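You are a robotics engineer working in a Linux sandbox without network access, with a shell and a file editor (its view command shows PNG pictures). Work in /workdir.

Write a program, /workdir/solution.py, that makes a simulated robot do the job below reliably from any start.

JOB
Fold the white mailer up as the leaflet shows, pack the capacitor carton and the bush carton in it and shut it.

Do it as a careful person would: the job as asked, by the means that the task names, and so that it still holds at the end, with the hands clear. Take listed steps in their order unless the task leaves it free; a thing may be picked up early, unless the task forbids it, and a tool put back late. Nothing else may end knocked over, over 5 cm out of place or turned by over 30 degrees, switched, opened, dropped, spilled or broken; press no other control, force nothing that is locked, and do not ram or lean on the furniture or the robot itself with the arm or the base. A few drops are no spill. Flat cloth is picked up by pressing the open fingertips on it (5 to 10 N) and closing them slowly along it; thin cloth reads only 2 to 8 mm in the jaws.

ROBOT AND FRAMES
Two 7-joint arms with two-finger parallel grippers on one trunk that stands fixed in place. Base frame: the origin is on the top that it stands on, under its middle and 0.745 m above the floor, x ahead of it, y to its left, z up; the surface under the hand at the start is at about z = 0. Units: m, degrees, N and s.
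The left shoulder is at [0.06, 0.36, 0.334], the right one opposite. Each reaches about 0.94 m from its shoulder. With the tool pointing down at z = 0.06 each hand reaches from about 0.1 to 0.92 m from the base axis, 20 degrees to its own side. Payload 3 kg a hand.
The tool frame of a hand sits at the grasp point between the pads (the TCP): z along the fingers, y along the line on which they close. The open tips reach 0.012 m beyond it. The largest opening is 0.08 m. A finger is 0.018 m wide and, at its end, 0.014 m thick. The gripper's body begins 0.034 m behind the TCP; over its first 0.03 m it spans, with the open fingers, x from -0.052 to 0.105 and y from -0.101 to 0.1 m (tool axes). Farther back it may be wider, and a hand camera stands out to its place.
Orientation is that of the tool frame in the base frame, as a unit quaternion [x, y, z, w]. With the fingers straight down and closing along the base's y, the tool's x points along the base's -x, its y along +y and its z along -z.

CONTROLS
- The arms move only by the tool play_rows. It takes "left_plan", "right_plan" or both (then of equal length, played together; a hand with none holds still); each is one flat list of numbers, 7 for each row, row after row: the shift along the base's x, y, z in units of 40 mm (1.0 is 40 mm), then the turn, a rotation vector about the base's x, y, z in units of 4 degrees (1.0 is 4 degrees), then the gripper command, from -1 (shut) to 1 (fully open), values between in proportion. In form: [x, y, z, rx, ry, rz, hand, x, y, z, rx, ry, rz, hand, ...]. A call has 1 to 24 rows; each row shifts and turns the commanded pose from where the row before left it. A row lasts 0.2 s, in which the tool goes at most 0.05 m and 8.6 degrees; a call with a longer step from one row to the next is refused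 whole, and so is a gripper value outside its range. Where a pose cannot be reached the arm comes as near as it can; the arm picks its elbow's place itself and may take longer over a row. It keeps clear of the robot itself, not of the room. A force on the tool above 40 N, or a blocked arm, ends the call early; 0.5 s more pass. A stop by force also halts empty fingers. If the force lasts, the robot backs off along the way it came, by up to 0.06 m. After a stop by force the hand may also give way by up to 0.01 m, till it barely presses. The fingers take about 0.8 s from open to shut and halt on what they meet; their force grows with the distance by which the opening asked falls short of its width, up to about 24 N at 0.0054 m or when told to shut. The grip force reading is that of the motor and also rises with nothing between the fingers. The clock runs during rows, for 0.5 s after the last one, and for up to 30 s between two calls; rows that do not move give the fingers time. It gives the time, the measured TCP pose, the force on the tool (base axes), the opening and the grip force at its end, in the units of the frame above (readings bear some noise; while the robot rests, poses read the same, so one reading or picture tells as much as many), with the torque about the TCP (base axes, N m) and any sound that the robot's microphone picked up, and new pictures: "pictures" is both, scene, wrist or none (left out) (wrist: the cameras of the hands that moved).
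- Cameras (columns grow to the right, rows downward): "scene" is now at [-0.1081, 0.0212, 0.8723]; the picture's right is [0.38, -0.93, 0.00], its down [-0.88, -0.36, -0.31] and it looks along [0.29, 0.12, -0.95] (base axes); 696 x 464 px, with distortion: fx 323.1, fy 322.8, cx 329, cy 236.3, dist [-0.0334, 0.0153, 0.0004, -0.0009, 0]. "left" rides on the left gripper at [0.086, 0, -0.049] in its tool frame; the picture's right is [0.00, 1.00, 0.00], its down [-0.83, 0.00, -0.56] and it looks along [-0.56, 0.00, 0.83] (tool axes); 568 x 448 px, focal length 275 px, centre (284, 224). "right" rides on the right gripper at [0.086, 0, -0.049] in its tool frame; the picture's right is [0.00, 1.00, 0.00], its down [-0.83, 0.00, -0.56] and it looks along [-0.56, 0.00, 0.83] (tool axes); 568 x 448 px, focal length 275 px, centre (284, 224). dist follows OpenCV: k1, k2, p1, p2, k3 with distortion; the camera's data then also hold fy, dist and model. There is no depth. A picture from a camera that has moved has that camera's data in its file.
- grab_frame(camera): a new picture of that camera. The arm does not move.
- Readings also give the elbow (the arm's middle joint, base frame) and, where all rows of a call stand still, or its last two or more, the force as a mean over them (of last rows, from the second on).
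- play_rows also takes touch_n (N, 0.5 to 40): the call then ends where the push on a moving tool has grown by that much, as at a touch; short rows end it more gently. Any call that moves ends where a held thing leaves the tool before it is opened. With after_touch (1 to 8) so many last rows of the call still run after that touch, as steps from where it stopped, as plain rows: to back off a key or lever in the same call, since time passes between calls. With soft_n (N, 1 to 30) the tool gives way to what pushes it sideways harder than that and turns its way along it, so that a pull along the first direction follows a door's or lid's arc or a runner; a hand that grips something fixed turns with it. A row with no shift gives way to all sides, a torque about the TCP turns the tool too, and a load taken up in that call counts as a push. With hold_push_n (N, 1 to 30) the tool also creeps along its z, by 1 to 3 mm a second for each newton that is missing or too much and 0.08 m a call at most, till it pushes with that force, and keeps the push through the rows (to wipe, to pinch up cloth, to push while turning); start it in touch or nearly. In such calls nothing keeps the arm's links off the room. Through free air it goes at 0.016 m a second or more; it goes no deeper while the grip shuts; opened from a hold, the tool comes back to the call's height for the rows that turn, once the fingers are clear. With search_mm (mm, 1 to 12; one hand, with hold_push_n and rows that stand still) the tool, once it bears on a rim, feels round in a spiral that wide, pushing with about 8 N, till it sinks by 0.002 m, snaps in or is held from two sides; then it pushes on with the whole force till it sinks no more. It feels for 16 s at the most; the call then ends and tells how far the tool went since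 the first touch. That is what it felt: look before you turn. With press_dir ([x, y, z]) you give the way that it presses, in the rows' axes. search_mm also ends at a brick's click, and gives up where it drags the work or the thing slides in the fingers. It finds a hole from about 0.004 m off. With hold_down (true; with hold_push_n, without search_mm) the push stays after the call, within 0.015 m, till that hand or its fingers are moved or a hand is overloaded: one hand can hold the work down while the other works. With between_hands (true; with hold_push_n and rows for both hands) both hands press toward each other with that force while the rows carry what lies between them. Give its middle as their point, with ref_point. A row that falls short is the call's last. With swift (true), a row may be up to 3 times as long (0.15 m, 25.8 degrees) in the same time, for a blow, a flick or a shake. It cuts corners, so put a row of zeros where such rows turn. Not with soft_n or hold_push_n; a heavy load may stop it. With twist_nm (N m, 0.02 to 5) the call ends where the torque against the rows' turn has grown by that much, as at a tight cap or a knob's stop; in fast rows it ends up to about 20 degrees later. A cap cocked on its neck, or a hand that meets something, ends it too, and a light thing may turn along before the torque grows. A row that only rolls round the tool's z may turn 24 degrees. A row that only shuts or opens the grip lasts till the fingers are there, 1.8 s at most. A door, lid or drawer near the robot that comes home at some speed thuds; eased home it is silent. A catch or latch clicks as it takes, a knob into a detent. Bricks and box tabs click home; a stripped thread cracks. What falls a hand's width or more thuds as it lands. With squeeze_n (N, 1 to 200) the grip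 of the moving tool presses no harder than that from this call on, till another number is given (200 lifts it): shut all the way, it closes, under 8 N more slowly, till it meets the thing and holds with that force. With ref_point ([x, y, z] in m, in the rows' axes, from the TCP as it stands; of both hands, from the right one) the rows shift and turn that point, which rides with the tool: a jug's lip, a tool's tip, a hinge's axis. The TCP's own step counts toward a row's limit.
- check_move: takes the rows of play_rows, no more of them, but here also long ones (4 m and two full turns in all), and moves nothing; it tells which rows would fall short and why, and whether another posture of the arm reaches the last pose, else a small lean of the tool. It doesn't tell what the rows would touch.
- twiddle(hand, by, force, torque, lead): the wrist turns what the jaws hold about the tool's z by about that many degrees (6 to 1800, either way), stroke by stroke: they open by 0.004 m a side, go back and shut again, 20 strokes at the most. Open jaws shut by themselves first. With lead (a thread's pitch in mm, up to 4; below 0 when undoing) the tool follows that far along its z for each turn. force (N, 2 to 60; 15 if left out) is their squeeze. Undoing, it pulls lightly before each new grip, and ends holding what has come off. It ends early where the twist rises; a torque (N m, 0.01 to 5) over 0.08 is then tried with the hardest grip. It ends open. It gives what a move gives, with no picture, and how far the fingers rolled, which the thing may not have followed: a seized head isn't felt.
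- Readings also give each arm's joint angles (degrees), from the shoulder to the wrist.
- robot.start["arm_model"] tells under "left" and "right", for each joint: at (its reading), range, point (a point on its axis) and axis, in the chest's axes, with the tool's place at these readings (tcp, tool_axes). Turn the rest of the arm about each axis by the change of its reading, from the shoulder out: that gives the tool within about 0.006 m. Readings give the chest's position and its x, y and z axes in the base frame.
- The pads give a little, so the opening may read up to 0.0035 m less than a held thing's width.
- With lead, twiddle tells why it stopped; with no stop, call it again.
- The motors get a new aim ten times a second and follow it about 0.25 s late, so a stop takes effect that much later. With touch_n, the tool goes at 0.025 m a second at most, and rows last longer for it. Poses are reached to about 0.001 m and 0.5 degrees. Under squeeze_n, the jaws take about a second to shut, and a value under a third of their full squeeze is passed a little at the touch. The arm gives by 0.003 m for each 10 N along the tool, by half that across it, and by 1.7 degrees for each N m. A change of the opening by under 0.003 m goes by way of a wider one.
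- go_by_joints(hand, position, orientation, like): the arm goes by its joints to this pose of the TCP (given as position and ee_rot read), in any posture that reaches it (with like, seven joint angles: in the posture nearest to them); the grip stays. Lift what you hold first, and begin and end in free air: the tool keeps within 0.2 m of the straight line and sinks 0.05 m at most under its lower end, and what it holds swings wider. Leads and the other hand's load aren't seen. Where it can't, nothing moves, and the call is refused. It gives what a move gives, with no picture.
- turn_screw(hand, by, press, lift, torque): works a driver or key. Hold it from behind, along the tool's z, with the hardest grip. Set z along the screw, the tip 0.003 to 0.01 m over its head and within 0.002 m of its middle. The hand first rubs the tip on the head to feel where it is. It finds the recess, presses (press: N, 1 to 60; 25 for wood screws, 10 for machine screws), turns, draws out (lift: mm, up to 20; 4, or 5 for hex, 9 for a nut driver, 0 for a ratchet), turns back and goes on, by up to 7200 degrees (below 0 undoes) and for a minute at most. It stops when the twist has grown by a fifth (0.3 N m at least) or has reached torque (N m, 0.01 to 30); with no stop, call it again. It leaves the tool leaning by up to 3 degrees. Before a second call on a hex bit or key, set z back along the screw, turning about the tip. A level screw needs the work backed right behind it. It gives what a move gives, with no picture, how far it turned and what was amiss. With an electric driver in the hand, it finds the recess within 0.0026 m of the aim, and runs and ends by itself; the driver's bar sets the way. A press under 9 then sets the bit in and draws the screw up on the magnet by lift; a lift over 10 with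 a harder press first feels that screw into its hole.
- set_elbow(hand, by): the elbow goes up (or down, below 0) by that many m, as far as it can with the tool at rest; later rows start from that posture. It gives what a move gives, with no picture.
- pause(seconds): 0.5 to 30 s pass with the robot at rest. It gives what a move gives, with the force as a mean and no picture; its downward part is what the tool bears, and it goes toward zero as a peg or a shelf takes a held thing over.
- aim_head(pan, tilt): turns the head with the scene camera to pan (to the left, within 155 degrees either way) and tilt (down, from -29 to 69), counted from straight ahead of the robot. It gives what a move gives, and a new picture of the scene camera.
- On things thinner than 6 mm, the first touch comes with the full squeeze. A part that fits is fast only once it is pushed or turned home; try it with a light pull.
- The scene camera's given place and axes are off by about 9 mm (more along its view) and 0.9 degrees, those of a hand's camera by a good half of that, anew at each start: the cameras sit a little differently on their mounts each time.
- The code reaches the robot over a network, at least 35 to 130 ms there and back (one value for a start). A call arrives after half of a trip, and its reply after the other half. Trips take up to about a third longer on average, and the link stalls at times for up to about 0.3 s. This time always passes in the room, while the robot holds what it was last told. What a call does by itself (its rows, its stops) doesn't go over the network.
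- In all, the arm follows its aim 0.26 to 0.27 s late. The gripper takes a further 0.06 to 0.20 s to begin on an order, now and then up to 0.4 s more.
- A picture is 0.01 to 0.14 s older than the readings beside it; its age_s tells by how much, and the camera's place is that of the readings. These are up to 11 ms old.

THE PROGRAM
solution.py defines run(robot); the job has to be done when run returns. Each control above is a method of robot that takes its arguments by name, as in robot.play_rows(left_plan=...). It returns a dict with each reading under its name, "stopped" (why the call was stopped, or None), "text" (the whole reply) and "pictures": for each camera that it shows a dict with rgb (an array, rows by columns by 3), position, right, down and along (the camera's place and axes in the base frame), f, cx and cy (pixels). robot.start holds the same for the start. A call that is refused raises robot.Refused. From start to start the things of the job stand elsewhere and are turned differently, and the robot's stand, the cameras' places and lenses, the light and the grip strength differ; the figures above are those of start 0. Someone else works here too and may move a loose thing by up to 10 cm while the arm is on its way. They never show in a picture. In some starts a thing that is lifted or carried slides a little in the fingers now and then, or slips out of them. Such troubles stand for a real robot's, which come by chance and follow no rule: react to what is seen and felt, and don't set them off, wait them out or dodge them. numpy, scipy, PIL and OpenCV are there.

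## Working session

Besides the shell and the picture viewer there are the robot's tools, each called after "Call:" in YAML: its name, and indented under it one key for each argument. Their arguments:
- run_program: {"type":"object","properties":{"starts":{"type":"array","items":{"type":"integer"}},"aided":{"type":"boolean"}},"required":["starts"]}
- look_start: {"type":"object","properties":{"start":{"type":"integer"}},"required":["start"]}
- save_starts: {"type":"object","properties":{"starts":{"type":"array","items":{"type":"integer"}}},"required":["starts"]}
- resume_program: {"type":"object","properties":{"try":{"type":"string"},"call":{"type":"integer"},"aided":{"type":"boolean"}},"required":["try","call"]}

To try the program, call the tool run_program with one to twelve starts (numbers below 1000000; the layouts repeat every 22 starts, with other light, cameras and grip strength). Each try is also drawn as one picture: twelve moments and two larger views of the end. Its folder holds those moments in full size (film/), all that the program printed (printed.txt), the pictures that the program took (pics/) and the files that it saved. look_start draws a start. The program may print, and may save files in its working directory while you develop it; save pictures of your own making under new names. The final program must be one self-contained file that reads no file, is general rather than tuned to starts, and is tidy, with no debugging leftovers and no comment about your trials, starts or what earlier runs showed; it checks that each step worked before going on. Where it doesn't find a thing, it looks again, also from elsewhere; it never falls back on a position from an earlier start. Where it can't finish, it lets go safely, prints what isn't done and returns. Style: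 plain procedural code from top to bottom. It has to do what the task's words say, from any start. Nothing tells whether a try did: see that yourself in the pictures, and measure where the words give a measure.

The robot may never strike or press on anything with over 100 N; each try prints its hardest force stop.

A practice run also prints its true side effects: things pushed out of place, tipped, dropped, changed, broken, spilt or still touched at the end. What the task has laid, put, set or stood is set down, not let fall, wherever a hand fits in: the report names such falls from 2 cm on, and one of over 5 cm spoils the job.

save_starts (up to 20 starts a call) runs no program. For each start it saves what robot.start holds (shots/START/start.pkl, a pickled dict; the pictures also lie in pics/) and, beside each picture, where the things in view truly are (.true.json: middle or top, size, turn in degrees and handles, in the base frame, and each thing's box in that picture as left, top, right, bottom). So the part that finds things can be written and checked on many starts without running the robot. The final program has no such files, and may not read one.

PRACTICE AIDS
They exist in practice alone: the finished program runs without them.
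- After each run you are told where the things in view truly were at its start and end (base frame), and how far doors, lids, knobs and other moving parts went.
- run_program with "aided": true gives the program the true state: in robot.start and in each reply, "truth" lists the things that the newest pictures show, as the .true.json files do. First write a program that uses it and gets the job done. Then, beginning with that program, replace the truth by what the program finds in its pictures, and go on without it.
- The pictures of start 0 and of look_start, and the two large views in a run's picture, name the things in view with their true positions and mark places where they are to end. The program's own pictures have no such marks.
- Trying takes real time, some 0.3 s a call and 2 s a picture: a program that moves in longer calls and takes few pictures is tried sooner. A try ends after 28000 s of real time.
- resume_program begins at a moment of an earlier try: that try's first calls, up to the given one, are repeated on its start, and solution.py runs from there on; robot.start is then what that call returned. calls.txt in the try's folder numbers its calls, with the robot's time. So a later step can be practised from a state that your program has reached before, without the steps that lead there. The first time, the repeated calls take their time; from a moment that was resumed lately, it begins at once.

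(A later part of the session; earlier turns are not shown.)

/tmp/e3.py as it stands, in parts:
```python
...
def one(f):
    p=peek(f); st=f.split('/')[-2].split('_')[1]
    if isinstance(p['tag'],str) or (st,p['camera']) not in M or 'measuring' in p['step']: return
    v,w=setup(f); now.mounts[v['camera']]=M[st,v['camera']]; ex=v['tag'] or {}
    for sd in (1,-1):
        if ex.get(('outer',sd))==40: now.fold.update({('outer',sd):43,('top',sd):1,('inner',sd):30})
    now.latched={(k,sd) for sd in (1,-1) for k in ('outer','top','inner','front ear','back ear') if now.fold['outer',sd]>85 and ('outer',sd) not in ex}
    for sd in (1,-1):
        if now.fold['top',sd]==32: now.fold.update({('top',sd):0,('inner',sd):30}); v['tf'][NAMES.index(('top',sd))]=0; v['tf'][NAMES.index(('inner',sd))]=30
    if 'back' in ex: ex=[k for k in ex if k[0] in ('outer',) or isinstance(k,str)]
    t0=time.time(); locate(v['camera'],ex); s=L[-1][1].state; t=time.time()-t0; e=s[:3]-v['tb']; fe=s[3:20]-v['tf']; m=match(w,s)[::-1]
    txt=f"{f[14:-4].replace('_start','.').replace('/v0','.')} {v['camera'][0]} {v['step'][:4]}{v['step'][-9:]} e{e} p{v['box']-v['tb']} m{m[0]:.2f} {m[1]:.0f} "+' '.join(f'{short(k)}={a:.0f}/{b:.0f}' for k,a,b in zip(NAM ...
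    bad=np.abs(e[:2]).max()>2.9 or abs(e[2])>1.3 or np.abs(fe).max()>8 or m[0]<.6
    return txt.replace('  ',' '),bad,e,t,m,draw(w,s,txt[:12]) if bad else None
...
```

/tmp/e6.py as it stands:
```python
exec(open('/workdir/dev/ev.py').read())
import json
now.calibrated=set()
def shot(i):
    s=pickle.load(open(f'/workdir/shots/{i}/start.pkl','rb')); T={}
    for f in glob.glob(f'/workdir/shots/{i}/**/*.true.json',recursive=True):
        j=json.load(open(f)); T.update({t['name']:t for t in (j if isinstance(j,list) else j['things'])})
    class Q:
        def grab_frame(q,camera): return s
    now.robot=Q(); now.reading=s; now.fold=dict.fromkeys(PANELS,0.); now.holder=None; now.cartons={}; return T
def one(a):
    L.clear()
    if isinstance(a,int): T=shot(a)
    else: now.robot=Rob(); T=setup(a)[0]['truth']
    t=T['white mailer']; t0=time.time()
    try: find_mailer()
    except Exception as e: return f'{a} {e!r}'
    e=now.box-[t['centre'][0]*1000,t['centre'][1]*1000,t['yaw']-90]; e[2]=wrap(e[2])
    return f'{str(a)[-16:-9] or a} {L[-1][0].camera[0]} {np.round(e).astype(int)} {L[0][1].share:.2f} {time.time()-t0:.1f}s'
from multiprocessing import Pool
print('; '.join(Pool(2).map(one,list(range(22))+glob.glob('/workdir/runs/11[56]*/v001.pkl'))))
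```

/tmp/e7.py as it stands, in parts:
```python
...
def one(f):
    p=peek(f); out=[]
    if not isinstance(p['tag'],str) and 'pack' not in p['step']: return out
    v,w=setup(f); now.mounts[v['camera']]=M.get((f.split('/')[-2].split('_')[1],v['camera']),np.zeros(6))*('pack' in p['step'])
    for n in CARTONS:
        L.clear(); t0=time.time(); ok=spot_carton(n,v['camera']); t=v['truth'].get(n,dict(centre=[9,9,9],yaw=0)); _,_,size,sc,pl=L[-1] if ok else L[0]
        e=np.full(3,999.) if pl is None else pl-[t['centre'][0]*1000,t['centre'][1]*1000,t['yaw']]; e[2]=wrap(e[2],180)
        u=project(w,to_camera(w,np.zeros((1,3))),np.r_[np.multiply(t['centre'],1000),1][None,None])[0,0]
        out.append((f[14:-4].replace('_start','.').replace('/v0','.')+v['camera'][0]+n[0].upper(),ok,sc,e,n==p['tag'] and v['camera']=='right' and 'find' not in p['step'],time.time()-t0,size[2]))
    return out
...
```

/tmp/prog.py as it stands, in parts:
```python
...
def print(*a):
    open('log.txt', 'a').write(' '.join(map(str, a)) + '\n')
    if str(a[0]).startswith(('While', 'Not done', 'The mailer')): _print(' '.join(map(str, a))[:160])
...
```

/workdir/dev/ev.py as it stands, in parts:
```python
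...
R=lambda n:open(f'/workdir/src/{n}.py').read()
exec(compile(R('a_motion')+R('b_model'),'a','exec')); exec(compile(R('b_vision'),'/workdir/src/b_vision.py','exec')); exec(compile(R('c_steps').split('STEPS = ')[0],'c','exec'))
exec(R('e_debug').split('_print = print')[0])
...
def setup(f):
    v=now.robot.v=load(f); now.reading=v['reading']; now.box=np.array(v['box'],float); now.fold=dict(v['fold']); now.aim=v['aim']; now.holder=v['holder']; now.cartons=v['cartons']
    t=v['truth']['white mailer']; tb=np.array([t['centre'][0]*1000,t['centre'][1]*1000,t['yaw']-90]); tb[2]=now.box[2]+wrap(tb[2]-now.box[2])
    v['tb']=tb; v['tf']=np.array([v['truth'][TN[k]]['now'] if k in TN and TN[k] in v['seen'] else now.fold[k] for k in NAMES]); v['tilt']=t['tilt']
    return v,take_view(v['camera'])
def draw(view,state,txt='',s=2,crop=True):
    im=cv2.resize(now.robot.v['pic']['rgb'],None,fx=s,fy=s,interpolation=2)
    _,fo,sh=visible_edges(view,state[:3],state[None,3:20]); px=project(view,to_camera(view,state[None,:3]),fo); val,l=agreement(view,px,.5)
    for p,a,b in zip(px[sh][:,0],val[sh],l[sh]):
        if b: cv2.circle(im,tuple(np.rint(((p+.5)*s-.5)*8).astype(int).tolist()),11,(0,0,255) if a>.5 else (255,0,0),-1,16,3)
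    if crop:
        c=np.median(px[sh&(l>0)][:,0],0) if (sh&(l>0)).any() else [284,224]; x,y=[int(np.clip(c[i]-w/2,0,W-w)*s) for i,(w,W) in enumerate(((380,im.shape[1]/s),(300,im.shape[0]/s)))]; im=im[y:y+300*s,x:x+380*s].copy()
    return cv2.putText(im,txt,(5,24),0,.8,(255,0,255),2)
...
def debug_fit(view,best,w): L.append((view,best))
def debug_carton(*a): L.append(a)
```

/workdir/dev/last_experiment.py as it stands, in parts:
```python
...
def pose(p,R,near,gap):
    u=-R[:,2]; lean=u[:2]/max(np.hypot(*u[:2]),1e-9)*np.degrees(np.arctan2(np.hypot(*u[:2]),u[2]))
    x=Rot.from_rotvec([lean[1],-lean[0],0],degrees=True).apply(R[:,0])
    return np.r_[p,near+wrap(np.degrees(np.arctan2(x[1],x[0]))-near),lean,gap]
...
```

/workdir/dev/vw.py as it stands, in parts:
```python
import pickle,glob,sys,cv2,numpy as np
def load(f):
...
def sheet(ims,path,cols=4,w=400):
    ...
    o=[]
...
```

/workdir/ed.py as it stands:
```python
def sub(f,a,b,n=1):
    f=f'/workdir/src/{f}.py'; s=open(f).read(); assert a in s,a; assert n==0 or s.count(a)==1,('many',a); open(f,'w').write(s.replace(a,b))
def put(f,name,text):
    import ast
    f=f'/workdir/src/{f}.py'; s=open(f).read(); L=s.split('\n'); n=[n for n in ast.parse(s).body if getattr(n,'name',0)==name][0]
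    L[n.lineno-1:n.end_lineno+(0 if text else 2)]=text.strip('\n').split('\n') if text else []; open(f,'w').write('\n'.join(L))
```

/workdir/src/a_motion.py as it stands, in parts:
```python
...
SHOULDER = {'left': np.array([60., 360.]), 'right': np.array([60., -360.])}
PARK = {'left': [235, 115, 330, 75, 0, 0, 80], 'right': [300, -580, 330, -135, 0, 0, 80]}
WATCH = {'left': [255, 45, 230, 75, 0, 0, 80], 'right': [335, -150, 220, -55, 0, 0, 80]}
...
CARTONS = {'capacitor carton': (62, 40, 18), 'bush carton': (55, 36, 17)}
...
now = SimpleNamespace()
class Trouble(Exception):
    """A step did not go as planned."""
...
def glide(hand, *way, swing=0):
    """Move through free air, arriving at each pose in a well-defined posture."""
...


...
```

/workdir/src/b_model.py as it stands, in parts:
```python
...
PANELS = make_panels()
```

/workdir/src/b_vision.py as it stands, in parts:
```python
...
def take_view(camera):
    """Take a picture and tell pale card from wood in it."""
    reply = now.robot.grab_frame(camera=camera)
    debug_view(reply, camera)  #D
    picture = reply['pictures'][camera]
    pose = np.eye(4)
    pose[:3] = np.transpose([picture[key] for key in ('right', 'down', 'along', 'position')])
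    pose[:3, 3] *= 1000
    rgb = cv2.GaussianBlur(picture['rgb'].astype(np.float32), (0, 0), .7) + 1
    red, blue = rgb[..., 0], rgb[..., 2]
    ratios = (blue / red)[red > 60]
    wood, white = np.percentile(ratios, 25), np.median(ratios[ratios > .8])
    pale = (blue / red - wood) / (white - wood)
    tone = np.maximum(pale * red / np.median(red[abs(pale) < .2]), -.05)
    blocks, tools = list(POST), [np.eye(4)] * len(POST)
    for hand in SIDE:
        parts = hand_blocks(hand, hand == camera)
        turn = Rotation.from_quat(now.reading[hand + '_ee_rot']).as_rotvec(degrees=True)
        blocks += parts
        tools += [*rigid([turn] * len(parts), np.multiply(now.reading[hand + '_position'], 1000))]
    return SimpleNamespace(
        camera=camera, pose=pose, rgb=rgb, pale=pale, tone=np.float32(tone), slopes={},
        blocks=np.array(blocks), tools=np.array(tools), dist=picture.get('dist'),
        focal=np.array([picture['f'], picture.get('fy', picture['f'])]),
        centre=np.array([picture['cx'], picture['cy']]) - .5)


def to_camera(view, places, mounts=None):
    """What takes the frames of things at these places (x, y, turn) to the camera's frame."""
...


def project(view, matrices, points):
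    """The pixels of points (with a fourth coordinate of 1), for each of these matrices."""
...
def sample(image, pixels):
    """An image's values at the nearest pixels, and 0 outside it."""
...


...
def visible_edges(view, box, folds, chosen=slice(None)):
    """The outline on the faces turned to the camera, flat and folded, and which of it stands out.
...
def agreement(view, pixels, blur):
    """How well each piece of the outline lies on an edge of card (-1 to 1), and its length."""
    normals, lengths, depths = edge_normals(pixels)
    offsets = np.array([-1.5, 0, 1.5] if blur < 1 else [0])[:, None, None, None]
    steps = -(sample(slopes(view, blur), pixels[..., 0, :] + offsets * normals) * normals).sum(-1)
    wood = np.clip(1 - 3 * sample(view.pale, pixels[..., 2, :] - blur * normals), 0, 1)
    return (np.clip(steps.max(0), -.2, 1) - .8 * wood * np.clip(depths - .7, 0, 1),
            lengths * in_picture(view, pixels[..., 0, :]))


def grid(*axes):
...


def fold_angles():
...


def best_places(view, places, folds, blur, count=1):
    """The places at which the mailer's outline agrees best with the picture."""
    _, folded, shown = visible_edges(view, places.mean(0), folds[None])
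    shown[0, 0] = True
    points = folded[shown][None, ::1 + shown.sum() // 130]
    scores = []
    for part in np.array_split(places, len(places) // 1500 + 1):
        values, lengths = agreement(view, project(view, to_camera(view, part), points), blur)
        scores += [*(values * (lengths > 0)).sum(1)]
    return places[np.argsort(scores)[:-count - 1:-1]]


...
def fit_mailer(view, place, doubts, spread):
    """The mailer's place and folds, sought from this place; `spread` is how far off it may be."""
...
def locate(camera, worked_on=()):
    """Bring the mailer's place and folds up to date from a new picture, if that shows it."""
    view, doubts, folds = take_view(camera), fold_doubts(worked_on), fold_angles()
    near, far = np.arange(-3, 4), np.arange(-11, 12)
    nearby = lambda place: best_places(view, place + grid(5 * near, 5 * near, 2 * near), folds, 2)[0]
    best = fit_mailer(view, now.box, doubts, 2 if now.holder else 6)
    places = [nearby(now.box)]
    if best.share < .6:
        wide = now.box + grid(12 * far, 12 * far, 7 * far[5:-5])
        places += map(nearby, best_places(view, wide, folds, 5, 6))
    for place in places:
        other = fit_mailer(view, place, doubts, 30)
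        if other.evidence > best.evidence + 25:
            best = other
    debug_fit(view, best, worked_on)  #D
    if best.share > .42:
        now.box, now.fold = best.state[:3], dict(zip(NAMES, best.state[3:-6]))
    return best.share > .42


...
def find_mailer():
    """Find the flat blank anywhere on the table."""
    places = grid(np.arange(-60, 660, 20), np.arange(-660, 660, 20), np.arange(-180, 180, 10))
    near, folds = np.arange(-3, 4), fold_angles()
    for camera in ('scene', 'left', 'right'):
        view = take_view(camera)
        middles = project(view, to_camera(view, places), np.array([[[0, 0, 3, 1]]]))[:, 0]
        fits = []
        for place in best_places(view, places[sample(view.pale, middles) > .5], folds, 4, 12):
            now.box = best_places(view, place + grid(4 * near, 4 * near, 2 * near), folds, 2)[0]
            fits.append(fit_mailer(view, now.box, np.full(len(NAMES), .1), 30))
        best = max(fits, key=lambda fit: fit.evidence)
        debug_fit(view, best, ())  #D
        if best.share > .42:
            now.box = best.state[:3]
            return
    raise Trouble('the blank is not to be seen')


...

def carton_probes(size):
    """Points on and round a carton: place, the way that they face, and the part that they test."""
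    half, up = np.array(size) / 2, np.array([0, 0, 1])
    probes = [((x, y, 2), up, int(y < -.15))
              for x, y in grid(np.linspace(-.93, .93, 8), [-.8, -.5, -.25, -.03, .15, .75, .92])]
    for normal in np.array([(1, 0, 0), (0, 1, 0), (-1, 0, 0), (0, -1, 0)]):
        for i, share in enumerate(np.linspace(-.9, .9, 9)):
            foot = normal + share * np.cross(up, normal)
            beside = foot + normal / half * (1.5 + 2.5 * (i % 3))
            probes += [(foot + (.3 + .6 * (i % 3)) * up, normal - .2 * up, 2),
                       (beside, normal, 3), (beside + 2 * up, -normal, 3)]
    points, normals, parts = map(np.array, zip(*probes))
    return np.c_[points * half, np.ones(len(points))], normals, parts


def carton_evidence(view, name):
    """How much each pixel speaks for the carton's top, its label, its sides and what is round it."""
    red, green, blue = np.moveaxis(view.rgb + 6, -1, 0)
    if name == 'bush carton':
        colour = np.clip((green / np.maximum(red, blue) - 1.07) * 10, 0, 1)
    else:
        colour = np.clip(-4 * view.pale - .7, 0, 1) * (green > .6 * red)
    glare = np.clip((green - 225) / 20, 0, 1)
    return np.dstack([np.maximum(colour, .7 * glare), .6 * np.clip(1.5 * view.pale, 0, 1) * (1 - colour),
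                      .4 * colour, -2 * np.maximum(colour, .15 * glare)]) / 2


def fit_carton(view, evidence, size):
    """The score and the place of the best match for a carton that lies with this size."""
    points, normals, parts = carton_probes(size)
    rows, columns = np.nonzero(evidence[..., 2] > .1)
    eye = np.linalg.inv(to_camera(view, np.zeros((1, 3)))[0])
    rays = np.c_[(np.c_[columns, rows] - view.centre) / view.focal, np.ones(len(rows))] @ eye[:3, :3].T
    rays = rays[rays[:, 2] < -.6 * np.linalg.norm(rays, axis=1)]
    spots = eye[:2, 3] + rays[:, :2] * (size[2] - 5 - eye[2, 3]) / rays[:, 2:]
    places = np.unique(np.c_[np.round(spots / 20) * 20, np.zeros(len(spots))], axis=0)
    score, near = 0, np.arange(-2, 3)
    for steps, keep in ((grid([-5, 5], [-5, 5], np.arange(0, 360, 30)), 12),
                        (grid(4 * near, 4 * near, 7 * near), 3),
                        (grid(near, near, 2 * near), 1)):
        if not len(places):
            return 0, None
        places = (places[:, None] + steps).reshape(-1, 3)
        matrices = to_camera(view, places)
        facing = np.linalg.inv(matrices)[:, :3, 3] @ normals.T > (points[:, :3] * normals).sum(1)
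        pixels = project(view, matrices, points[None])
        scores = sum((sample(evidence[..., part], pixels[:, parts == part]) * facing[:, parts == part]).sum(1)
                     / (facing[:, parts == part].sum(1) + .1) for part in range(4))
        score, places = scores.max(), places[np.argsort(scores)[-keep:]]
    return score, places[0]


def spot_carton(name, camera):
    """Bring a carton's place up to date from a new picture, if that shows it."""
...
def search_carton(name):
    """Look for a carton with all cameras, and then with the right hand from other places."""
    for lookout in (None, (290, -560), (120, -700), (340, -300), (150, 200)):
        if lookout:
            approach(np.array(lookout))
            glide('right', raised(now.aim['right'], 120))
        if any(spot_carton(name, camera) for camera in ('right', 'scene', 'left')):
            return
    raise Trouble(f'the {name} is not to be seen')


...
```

View /tmp/sheet.png

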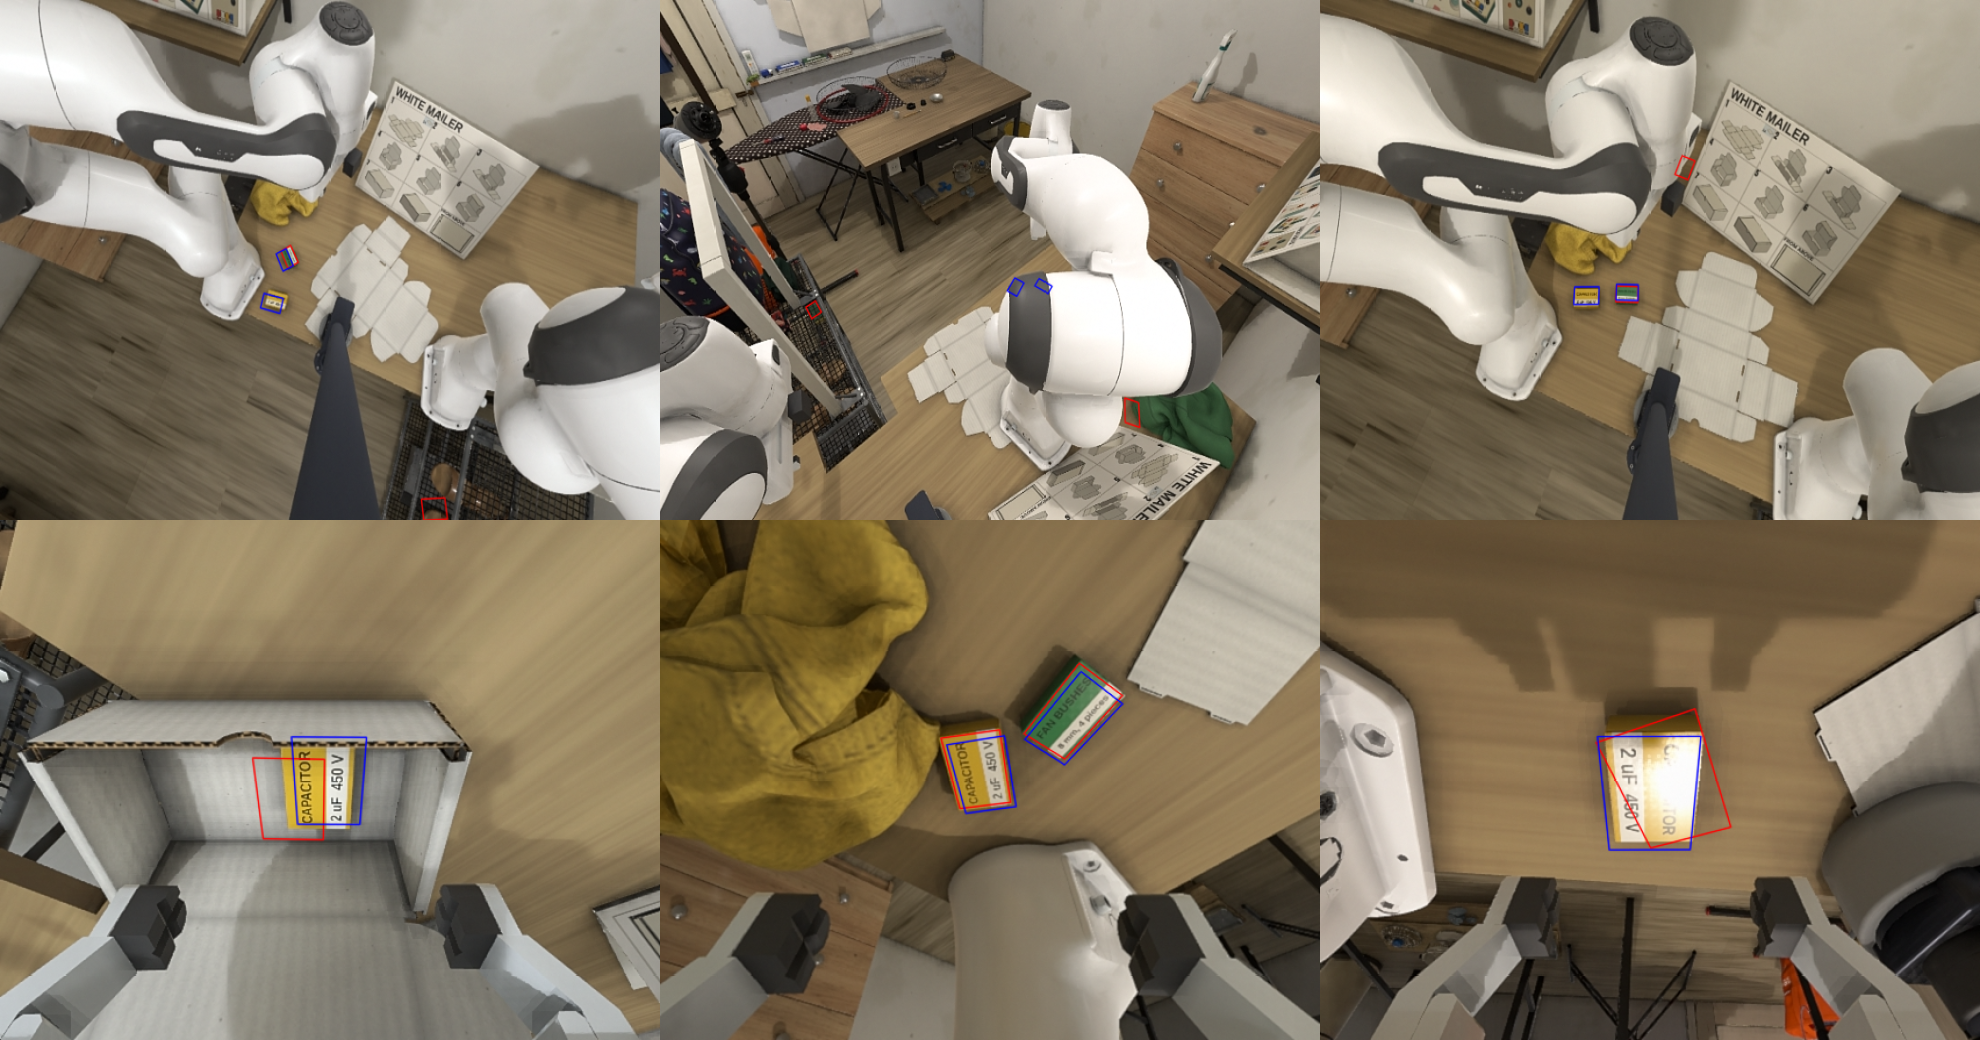

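```bash
cd /workdir && cat > /tmp/p.py <<'E'
from ed import *
sub('b_vision',"np.percentile(ratios, 25), np.median(ratios[ratios > .8])","[np.median(np.r_[ratios[abs(ratios - usual) < .16], usual]) for usual in (.55, .96)]")
sub('b_vision',"np.median(red[abs(pale) < .2])","np.median(np.r_[red[abs(pale) < .2], 150])")
sub('b_vision',"""        colour = np.clip(-4 * view.pale - .7, 0, 1) * (green > .6 * red)
""","""        limit = np.interp(red, [215, 255], [.5, .85])       # bright light washes yellow out
        colour = np.clip((limit - blue / green) * 12, 0, 1) * (green > .68 * red) * (green < red)
""")
sub('b_vision',"""    probes = [((x, y, 2), up, int(y < -.15))
              for x, y in grid(np.linspace(-.93, .93, 8), [-.8, -.5, -.25, -.03, .15, .75, .92])]""","""    probes = [((x, y, 2), up, int(-.9 < y < -.15)) for x, y in grid(
        np.linspace(-.93, .93, 8), [-.96, -.8, -.5, -.25, -.03, .15, .75, .92])]""")
sub('b_vision',"""    places = np.unique(""","""    spots = spots[np.linalg.norm(spots - SHOULDER['right'], axis=1) < 720]
    places = np.unique(""")
sub('b_vision',"""np.arange(0, 360, 30)), 12),
                        (grid(4 * near, 4 * near, 7 * near), 3),""","""np.arange(0, 360, 30)), 20),
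                        (grid(3 * near, 3 * near, 6 * near), 30),""")
E
PYTHONPATH=. python3 /tmp/p.py; sed -i 's/ {time.time()-t0:.1f}s//; s/ {np.round(e).astype(int)}/ {np.abs(e).max():.0f}/' /tmp/e6.py; python3 /tmp/e6.py
cat >> /tmp/e7.py <<'E'
for c in 'sl': print(c,'true',[(x[0][2:],round(x[2]*100)) for x in r if c in x[0] and np.abs(x[3][:2]).max()<30 and x[0][-4:-2] in ('02','03') and x[0][2]!='4'].__repr__().replace("'","").replace(',',''))
print('r',[(x[0],round(x[2]*100)) for x in r if '.04r' in x[0]])
E
python3 /tmp/e7.py '114_start[03]' '115*' '116*' '123*'
```

```text
0 s 12 0.80; 1 s 21 0.53; 2 s 13 0.65; 3 s 10 0.68; 4 s 5 0.80; 5 s 9 0.74; 6 s 1 0.61; 7 s 4 0.55; 8 s 7 0.58; 9 s 12 0.53; 10 s 7 0.62; 11 s 7 0.60; 12 l 541 0.30; 13 s 10 0.61; 14 s 21 0.52; 15 s 6 0.62; 16 s 8 0.84; 17 s 7 0.57; 18 Trouble('the blank is not to be seen'); 19 s 14 0.71; 20 s 16 0.50; 21 s 13 0.69; _start3 s 10 0.70; start14 s 20 0.50; _start4 s 6 0.79; _start4 s 6 0.79; _start7 s 4 0.51; /workdir/runs/115_start5/v001.pkl Trouble('the blank is not to be seen'); _start7 s 6 0.51; _start1 s 21 0.54; start19 s 14 0.71
false:; 115.1.01sB 0.55 [-428 -113 -17]; 115.1.02sB 0.55 [-428 -113 -17]; 115.7.01sB 0.58 [-552  42  40]55; 115.7.02sB 0.58 [-552  42  40]55; 115.7.05sB 0.58 [-552  38  46]55; 116.14.01sB 0.61 [434 719 -16]55; 116.14.02sB 0.60 [434 719 -16]55; 116.14.05sB 0.58 [434 720 -14]55; 116.19.01sC 0.55 [244 84 70]40; 116.7.01sB 0.58 [-552  42  40]55; 116.7.02sB 0.58 [-552  37  50]55; 116.7.05sB 0.58 [-552  37  50]55; 123.14.23rC 0.64 [-5 31 2]; 123.14.24rC 0.64 [-5 31 2]
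missed:; 114.0.10rC 0.65 [ 19 -16 -1]; 116.19.12rC 0.65 [ 1 -1 -2]; 123.14.19rC 0.00 [999 999 -81]; 123.14.24rB 0.00 [999 999 -81]
close 50 [ 2.   1.   1.   6.   4.1  2.  19.  16.   4. ] [64.6 71.7 84.6] t 0.5419478416442871
off:; 114.0.10rC 0.65 [ 19 -16 -1]; 123.14.27rB 0.84 [-8 9 0]
near false [0.37, 0.55]
s true [(5.3.02sC 63) (5.3.02sB 87) (5.4.02sC 57) (5.4.02sB 87) (5.5.02sC 55) (5.5.02sB 75) (6.19.02sC 55) (6.19.02sB 87) (6.4.02sC 58) (6.4.02sB 87)]
l true [(5.3.03lC 59) (5.3.03lB 90) (5.4.03lC 59) (5.4.03lB 72) (5.5.03lC 84) (5.5.03lB 91) (6.19.03lC 68) (6.19.03lB 83) (6.4.03lC 63) (6.4.03lB 72)]
r [('114.0.04rC', 0), ('114.0.04rB', 0), ('114.3.04rC', 0), ('114.3.04rB', 0), ('115.1.04rC', 59), ('115.1.04rB', 0), ('115.3.04rC', 0), ('115.3.04rB', 0), ('115.4.04rC', 0), ('115.4.04rB', 0), ('115.5.04rC', 0), ('115.5.04rB', 0), ('115.7.04rC', 72), ('115.7.04rB', 0), ('116.14.04rC', 73), ('116.14.04rB', 53), ('116.19.04rC', 0), ('116.19.04rB', 0), ('116.4.04rC', 0), ('116.4.04rB', 0), ('116.7.04rC', 73), ('116.7.04rB', 0)]
```

```bash
cd /workdir && cat > /tmp/p.py <<'E'
from ed import *
put('b_vision','best_places','''def best_places(view, places, folds, spacing, blur):
    """Narrow a grid of places down to a few at which the outline agrees best with the picture."""
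    _, folded, shown = visible_edges(view, now.box, folds[None])
    shown[0, 0] = True
    points = folded[shown][None, ::1 + shown.sum() // 110]
    steps = grid(*[[-1, 0, 1]] * 3) * spacing * [1, 1, .5]
    keep = 3 + len(places) // 150
    for steps, blur in ((np.zeros((1, 3)), blur), (steps / 3, blur / 2), (steps / 7, blur / 3)):
        places, scores = (places[:, None] + steps).reshape(-1, 3), []
        for part in np.array_split(places, len(places) // 1500 + 1):
            values, lengths = agreement(view, project(view, to_camera(view, part), points), blur)
            scores += [*(values * (lengths > 0)).sum(1)]
        places = places[np.argsort(scores)[:-keep - 1:-1]]
    return [place for i, place in enumerate(places)
            if np.all(np.abs(places[:i] - place).max(1) > spacing)][:4]
''')
sub('b_vision',"""    near, far = np.arange(-3, 4), np.arange(-11, 12)
    nearby = lambda place: best_places(view, place + grid(5 * near, 5 * near, 2 * near), folds, 2)[0]
""","""    near, far = np.arange(-18, 19, 6), np.arange(-132, 133, 12)
""")
sub('b_vision',"    places = [nearby(now.box)]\n","    places = best_places(view, now.box + grid(near, near, near / 2), folds, 6, 3)\n")
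sub('b_vision',"""        wide = now.box + grid(12 * far, 12 * far, 7 * far[5:-5])
        places += map(nearby, best_places(view, wide, folds, 5, 6))
""","""        places += best_places(view, now.box + grid(far, far, far[4:-4] / 2), folds, 12, 6)
""")
sub('b_vision',"""    near, folds = np.arange(-3, 4), fold_angles()
""","""    now.box = places.mean(0)
""")
sub('b_vision',"""        fits = []
        for place in best_places(view, places[sample(view.pale, middles) > .5], folds, 4, 12):
            now.box = best_places(view, place + grid(4 * near, 4 * near, 2 * near), folds, 2)[0]
            fits.append(fit_mailer(view, now.box, np.full(len(NAMES), .1), 30))
        best = max(fits, key=lambda fit: fit.evidence)
""","""        pale = np.r_[places[:1], places[sample(view.pale, middles) > .4]]
        best = max((fit_mailer(view, place, np.full(len(NAMES), .1), 3000)
                    for place in best_places(view, pale, fold_angles(), 20, 4)),
                   key=lambda fit: fit.evidence)
""")
sub('b_vision',"""        if best.share > .42:
            now.box = best.state[:3]
""","""        if best.share > .38:
            now.box = best.state[:3]
""")
sub('b_vision',"def carton_probes(size):","def carton_probes(size, margin):")
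sub('b_vision',"int(-.9 < y < -.15)","int(-.9 < y < -.15 and size[2] == min(size))")
sub('b_vision',"(1.5 + 2.5 * (i % 3))","(margin + 2.5 * (i % 3))")
sub('b_vision',"carton_probes(size)\n","carton_probes(size, 1.7 * view.pose[2, 3] / view.focal[0])\n")
sub('b_vision',"[.5, .85]","[.54, .85]")
put('b_vision','spot_carton','''def spot_carton(name, *cameras):
    """Bring a carton's place up to date from the new picture that shows it best, if any does."""
    views = [take_view(camera) for camera in cameras]
    length, width, height = CARTONS[name]
    sizes = [(length, width, height), (length, height, width), (width, height, length)]
    for size in sizes if now.retrying else sizes[:1]:
        score, place = max((fit_carton(view, carton_evidence(view, name), size) for view in views),
                           key=lambda fit: fit[0])
        debug_carton(name, views[0], size, score, place)  #D
        if score > .56:
            now.cartons[name] = SimpleNamespace(place=place, size=size)
            return True
        views = views[:1]   # without its label, a carton is only told from close by
    return False
''')
sub('b_vision',"any(spot_carton(name, camera) for camera in ('right', 'scene', 'left'))","spot_carton(name, 'right', 'scene', 'left')")
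sub('a_motion',"[300, -580, 330, -135, 0, 0, 80]","[285, -600, 330, -135, 11, 11, 80]")
E
PYTHONPATH=. python3 /tmp/p.py; python3 /tmp/e6.py; sed -i '$d' /tmp/e7.py; python3 /tmp/e7.py '114_start[03]' '115*' '116*' '123*';  python3 /tmp/e3.py 114_start0 '115_start[135]' '116*' '12[23]*' | tail -3
```

```text
0 s 12 0.79; 1 s 21 0.53; 2 s 13 0.65; 3 s 9 0.68; 4 s 5 0.80; 5 s 9 0.74; 6 s 1 0.61; 7 Trouble('the blank is not to be seen'); 8 l 403 0.32; 9 Trouble('the blank is not to be seen'); 10 s 7 0.62; 11 s 3 0.60; 12 l 542 0.30; 13 s 10 0.61; 14 Trouble('the blank is not to be seen'); 15 s 7 0.62; 16 s 8 0.84; 17 s 7 0.57; 18 l 596 0.31; 19 s 14 0.70; 20 s 15 0.50; 21 s 14 0.69; _start3 s 9 0.70; /workdir/runs/116_start14/v001.pkl Trouble('the blank is not to be seen'); _start4 s 5 0.80; _start4 s 5 0.80; /workdir/runs/116_start7/v001.pkl Trouble('the blank is not to be seen'); _start5 s 9 0.74; /workdir/runs/115_start7/v001.pkl Trouble('the blank is not to be seen'); _start1 s 21 0.54; start19 s 14 0.70
false:; 115.1.01sB 0.57 [-430 -115 -13]; 115.1.02sB 0.57 [-430 -115 -13]; 115.1.05sB 0.57 [-430 -115 -13]; 123.14.23rC 0.66 [-5 31 2]; 123.14.24rC 0.66 [-5 31 2]
missed:; 114.0.10rC 0.57 [ 18 -15 -1]; 116.19.12rC 0.66 [ 2 -1 -2]; 123.14.19rC 0.00 [999 999 -81]; 123.14.24rB 0.00 [999 999 -81]
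close 50 [ 2.   2.   1.   6.1  4.1  1.1 18.  15.   2. ] [57.4 71.8 84.6] t 0.2003026008605957
off:; 114.0.10rC 0.57 [ 18 -15 -1]; 123.14.22rC 0.76 [-8 9 0]; 123.14.27rB 0.84 [-8 9 0]
near false [0.51, 0.52, 0.52, 0.52, 0.52, 0.54, 0.54, 0.54]
s true [(5.3.02sC 67) (5.3.02sB 88) (5.4.02sC 72) (5.4.02sB 87) (5.5.02sB 78) (6.19.02sC 60) (6.19.02sB 89) (6.4.02sC 71) (6.4.02sB 87)]
l true [(5.3.03lC 69) (5.3.03lB 93) (5.4.03lC 44) (5.4.03lB 73) (5.5.03lC 84) (5.5.03lB 91) (6.19.03lC 71) (6.19.03lB 83) (6.4.03lC 47) (6.4.03lB 73)]
123.14.16 r rollt wall in e[ 0.1 -1.5 0. ] p[ 2. -2. 0.] m0.71 178 i-=107/96
123.14.36 l foldtuck flap e[2.2 0.3 1.4] p[ 5. -1. 1.] m0.32 -5 B=102/87 lid=1/30 tuck=86/64
150 sd [1.2 1.1 0.5] med [0.6 0.8 0.2] t 0.14924160639444986 m [30.1 55.  73.4 81.9]
```

```bash
cd /workdir && cat > /tmp/e9.py <<'E'
exec(open('/workdir/dev/ev.py').read())
now.calibrated=set(); o=[]
for f in ('116_start14','116_start7'):
    v,w=setup(f'/workdir/runs/{f}/v001.pkl'); now.fold=dict.fromkeys(PANELS,0.)
    places = grid(np.arange(-60, 660, 20), np.arange(-660, 660, 20), np.arange(-180, 180, 10)); now.box=places.mean(0)
    m=project(w,to_camera(w,places),np.array([[[0,0,3,1]]]))[:,0]; b=best_places(w,places[sample(w.pale,m)>.4],fold_angles(),20,4); print(v['tb'],b,[fit_mailer(w,p,np.full(17,.1),3000).share for p in b])
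    o+=[draw(w,np.r_[b[0],np.zeros(23)],crop=False)]
o.append(np.dstack([np.uint8(np.clip(w.tone*150,0,255))]*3))
sheet(o,'/tmp/sheet.png',3,600)
E
python3 /tmp/e9.py
```

```text
[ 283. -330.   -7.] [array([ 263.8, -342.9,  171.9]), array([ 270.5, -340. , -184.8]), array([ 237.1, -346.7, -128.1])] [np.float64(0.3351702882625341), np.float64(0.3400423095239914), np.float64(0.2843821046488454)]
[ 199. -273.  -10.] [array([ 206.7, -276.2,  170. ]), array([ 222.9, -280. , -184.8])] [np.float64(0.27567829191702165), np.float64(0.27745433294430816)]
```

View /tmp/sheet.png

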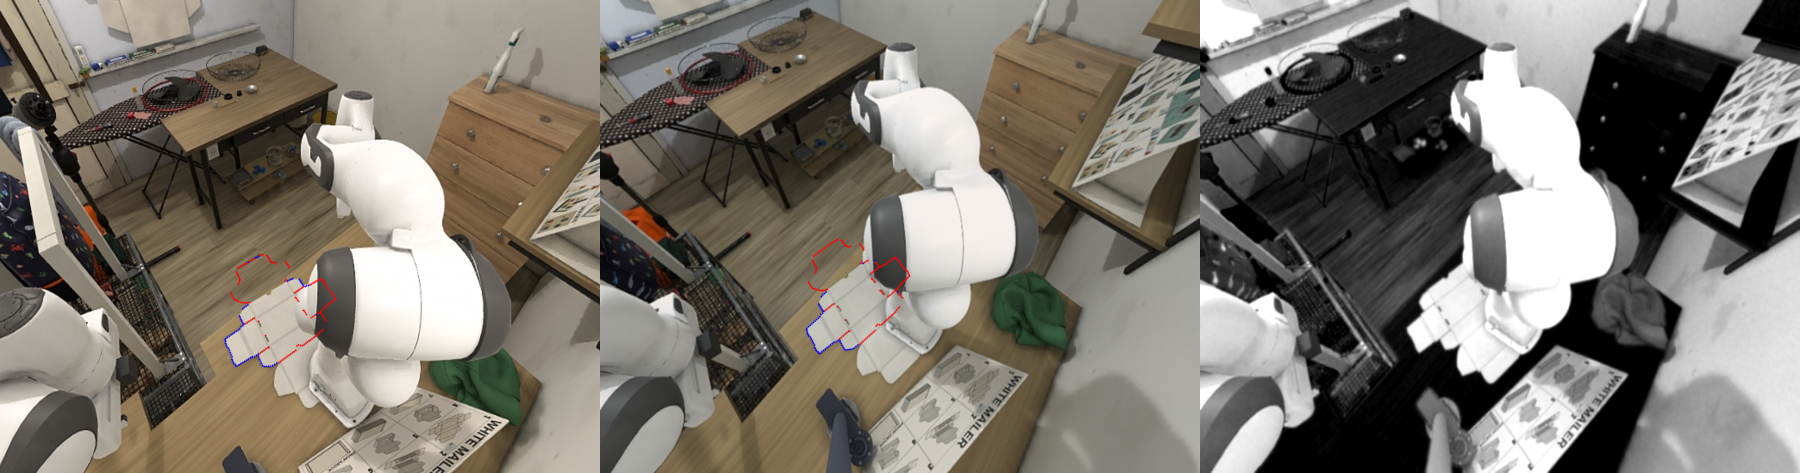

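```bash
cd /workdir && cat > /tmp/p.py <<'E'
from ed import *
sub('b_vision',"np.clip(depths - .7, 0, 1)","np.clip(depths + blur - 1.2, 0, 1)")
sub('b_vision',"""        places = places[np.argsort(scores)[:-keep - 1:-1]]
    return [place for i, place in enumerate(places)
            if np.all(np.abs(places[:i] - place).max(1) > spacing)][:4]
""","""        ranked, places = places[np.argsort(scores)[::-1]], places[:0]
        while len(ranked) and len(places) < keep:
            places = np.r_[places, ranked[:1]]
            ranked = ranked[np.abs(ranked - ranked[0]).max(1) > 1.1 * spacing]
    return places[:5]
""")
sub('b_vision',"keep = 3 + len(places) // 150","keep = 1 + len(places) // 200")
put('b_vision','find_mailer','''def spot_blank(camera):
    """Find the flat blank anywhere on the table, if this camera shows it."""
    view = take_view(camera)
    places = grid(np.arange(-60, 660, 20), np.arange(-660, 660, 20), np.arange(-90, 270, 10))
    middles = project(view, to_camera(view, places), np.array([[[0, 0, 3, 1]]]))[:, 0]
    now.box = places.mean(0)
    places = np.r_[places[:1], places[sample(view.pale, middles) > .4]]
    best = max((fit_mailer(view, place, np.full(len(NAMES), .1), 3000)
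                for place in best_places(view, places, fold_angles(), 20, 4)),
               key=lambda fit: fit.evidence)
    debug_fit(view, best, ())  #D
    now.box = best.state[:3]
    return best.share > .42


def find_mailer():
    for lookout in (PARK['left'], [370, -60, 300, 80, 0, 0, 80]):
        glide('left', lookout)
        if spot_blank('scene') or spot_blank('left'):
            return glide('left', PARK['left'])
        now.robot.aim_head(pan=-20, tilt=69)
    raise Trouble('the blank is not to be seen')
''')
E
PYTHONPATH=. python3 /tmp/p.py; sed -i "s/try: find_mailer()/try: spot_blank('scene')/" /tmp/e6.py; python3 /tmp/e6.py
```

```text
0 s 12 0.79; 1 s 20 0.53; 2 s 13 0.65; 3 s 10 0.69; 4 s 5 0.80; 5 s 9 0.74; 6 s 116 0.05; 7 s 4 0.55; 8 s 8 0.58; 9 s 11 0.53; 10 s 7 0.62; 11 s 3 0.60; 12 s 18 0.57; 13 s 10 0.61; 14 s 20 0.52; 15 s 7 0.62; 16 s 8 0.84; 17 s 7 0.57; 18 s 9 0.53; 19 s 14 0.70; 20 s 15 0.50; 21 s 14 0.69; _start3 s 9 0.70; start14 s 20 0.50; _start4 s 5 0.80; _start4 s 5 0.80; _start7 s 5 0.50; _start5 s 10 0.74; _start7 s 5 0.51; _start1 s 21 0.54; start19 s 14 0.71
```

```bash
cd /workdir && sed -i 's/fold_angles(), 20, 4))/fold_angles(), 20, 6))/' src/b_vision.py && python3 /tmp/e6.py | tr ';' '\n' | awk '$4<0.48' ; sed -e "s/^    bad=.*/    bad='back' in ex and v['step'][:3]=='cre'/" -e "s/if 'back' in ex: ex=/if 0: ex=/" /tmp/e3.py > /tmp/e3b.py; python3 /tmp/e3b.py '115*' '116*'
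```

```text
 6 s 111 0.12multiprocessing.pool.RemoteTraceback: 
"""
Traceback (most recent call last):
  File "/tmp/e3b.py", line 13, in one
    t0=time.time(); locate(v['camera'],ex); s=L[-1][1].state; t=time.time()-t0; e=s[:3]-v['tb']; fe=s[3:20]-v['tf']; m=match(w,s)[::-1]
                    ~~~~~~^^^^^^^^^^^^^^^^
  File "/workdir/src/b_vision.py", line 298, in locate
    places += best_places(view, now.box + grid(far, far, far[4:-4] / 2), folds, 12, 6)
ValueError: operands could not be broadcast together with shapes (2,3) (5,3) (2,3) 
"""

The above exception was the direct cause of the following exception:

Traceback (most recent call last):
  File "/tmp/e3b.py", line 19, in <module>
    r=[x for x in Pool(2).map(one,fs) if x]
                  ~~~~~~~~~~~^^^^^^^^
ValueError: operands could not be broadcast together with shapes (2,3) (5,3) (2,3) 
```

View /tmp/sheet.png

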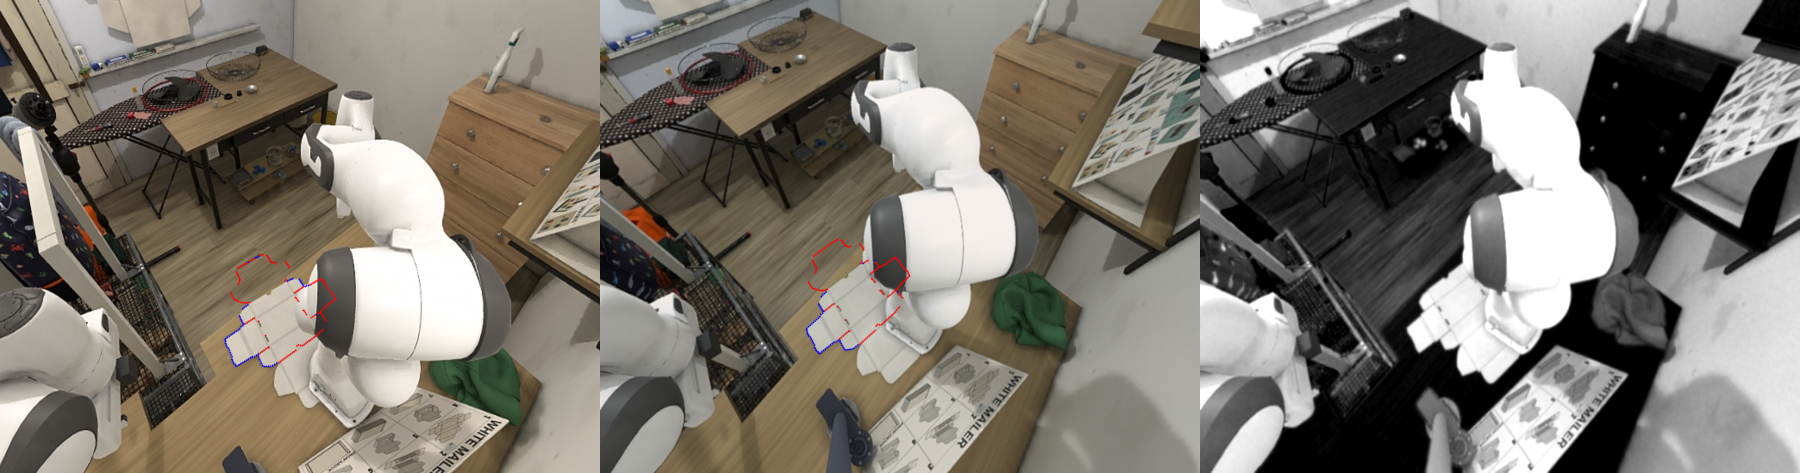

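```bash
cd /workdir && cat > /tmp/p.py <<'E'
from ed import *
sub('b_vision',"    return places[:5]\n","    return list(places[:5])\n")
sub('b_vision',"""    _, folded, shown = visible_edges(view, now.box, folds[None])
    shown[0, 0] = True
""","""    unobstructed = SimpleNamespace(**{**vars(view), 'blocks': 0 * view.blocks})
    _, folded, shown = visible_edges(unobstructed, now.box, folds[None])
""")
E
PYTHONPATH=. python3 /tmp/p.py;  python3 /tmp/e6.py | tr ';' '\n' | awk '$4<0.48'; python3 /tmp/e3b.py '115*' '116*'
```

```text
115.1.20 l creaback wall e[-0.8 1.5 -0.1] p[2. 7. 1.] m0.80 437 B=6/13
115.3.26 l creaback wall e[-0.  0.9 0.2] p[4. 7. 1.] m0.81 479 B=6/13
115.5.28 l creaback wall e[-2.2 0.2 -0.9] p[ 1. 17. 0.] m0.83 453 B=7/14
115.7.22 l creaback wall e[-0.5 1.6 -0.7] p[ 1. 19. 0.] m0.79 432 B=6/13
116.14.20 l creaback wall e[ 1.  1.9 -0.6] p[ 3. 10. 0.] m0.82 435 B=7/14
116.4.31 l creaback wall e[ 0.3 0.6 -0.7] p[2. 9. 0.] m0.85 501 B=5/12
116.7.22 l creaback wall e[-0.4 1.5 -0.1] p[ 1. 11. 0.] m0.77 427 B=6/13
115 sd [1.  1.1 0.4] med [0.6 0.8 0.2] t 0.18383008708124576 m [21.8 64.7 80.2 84.2]
```

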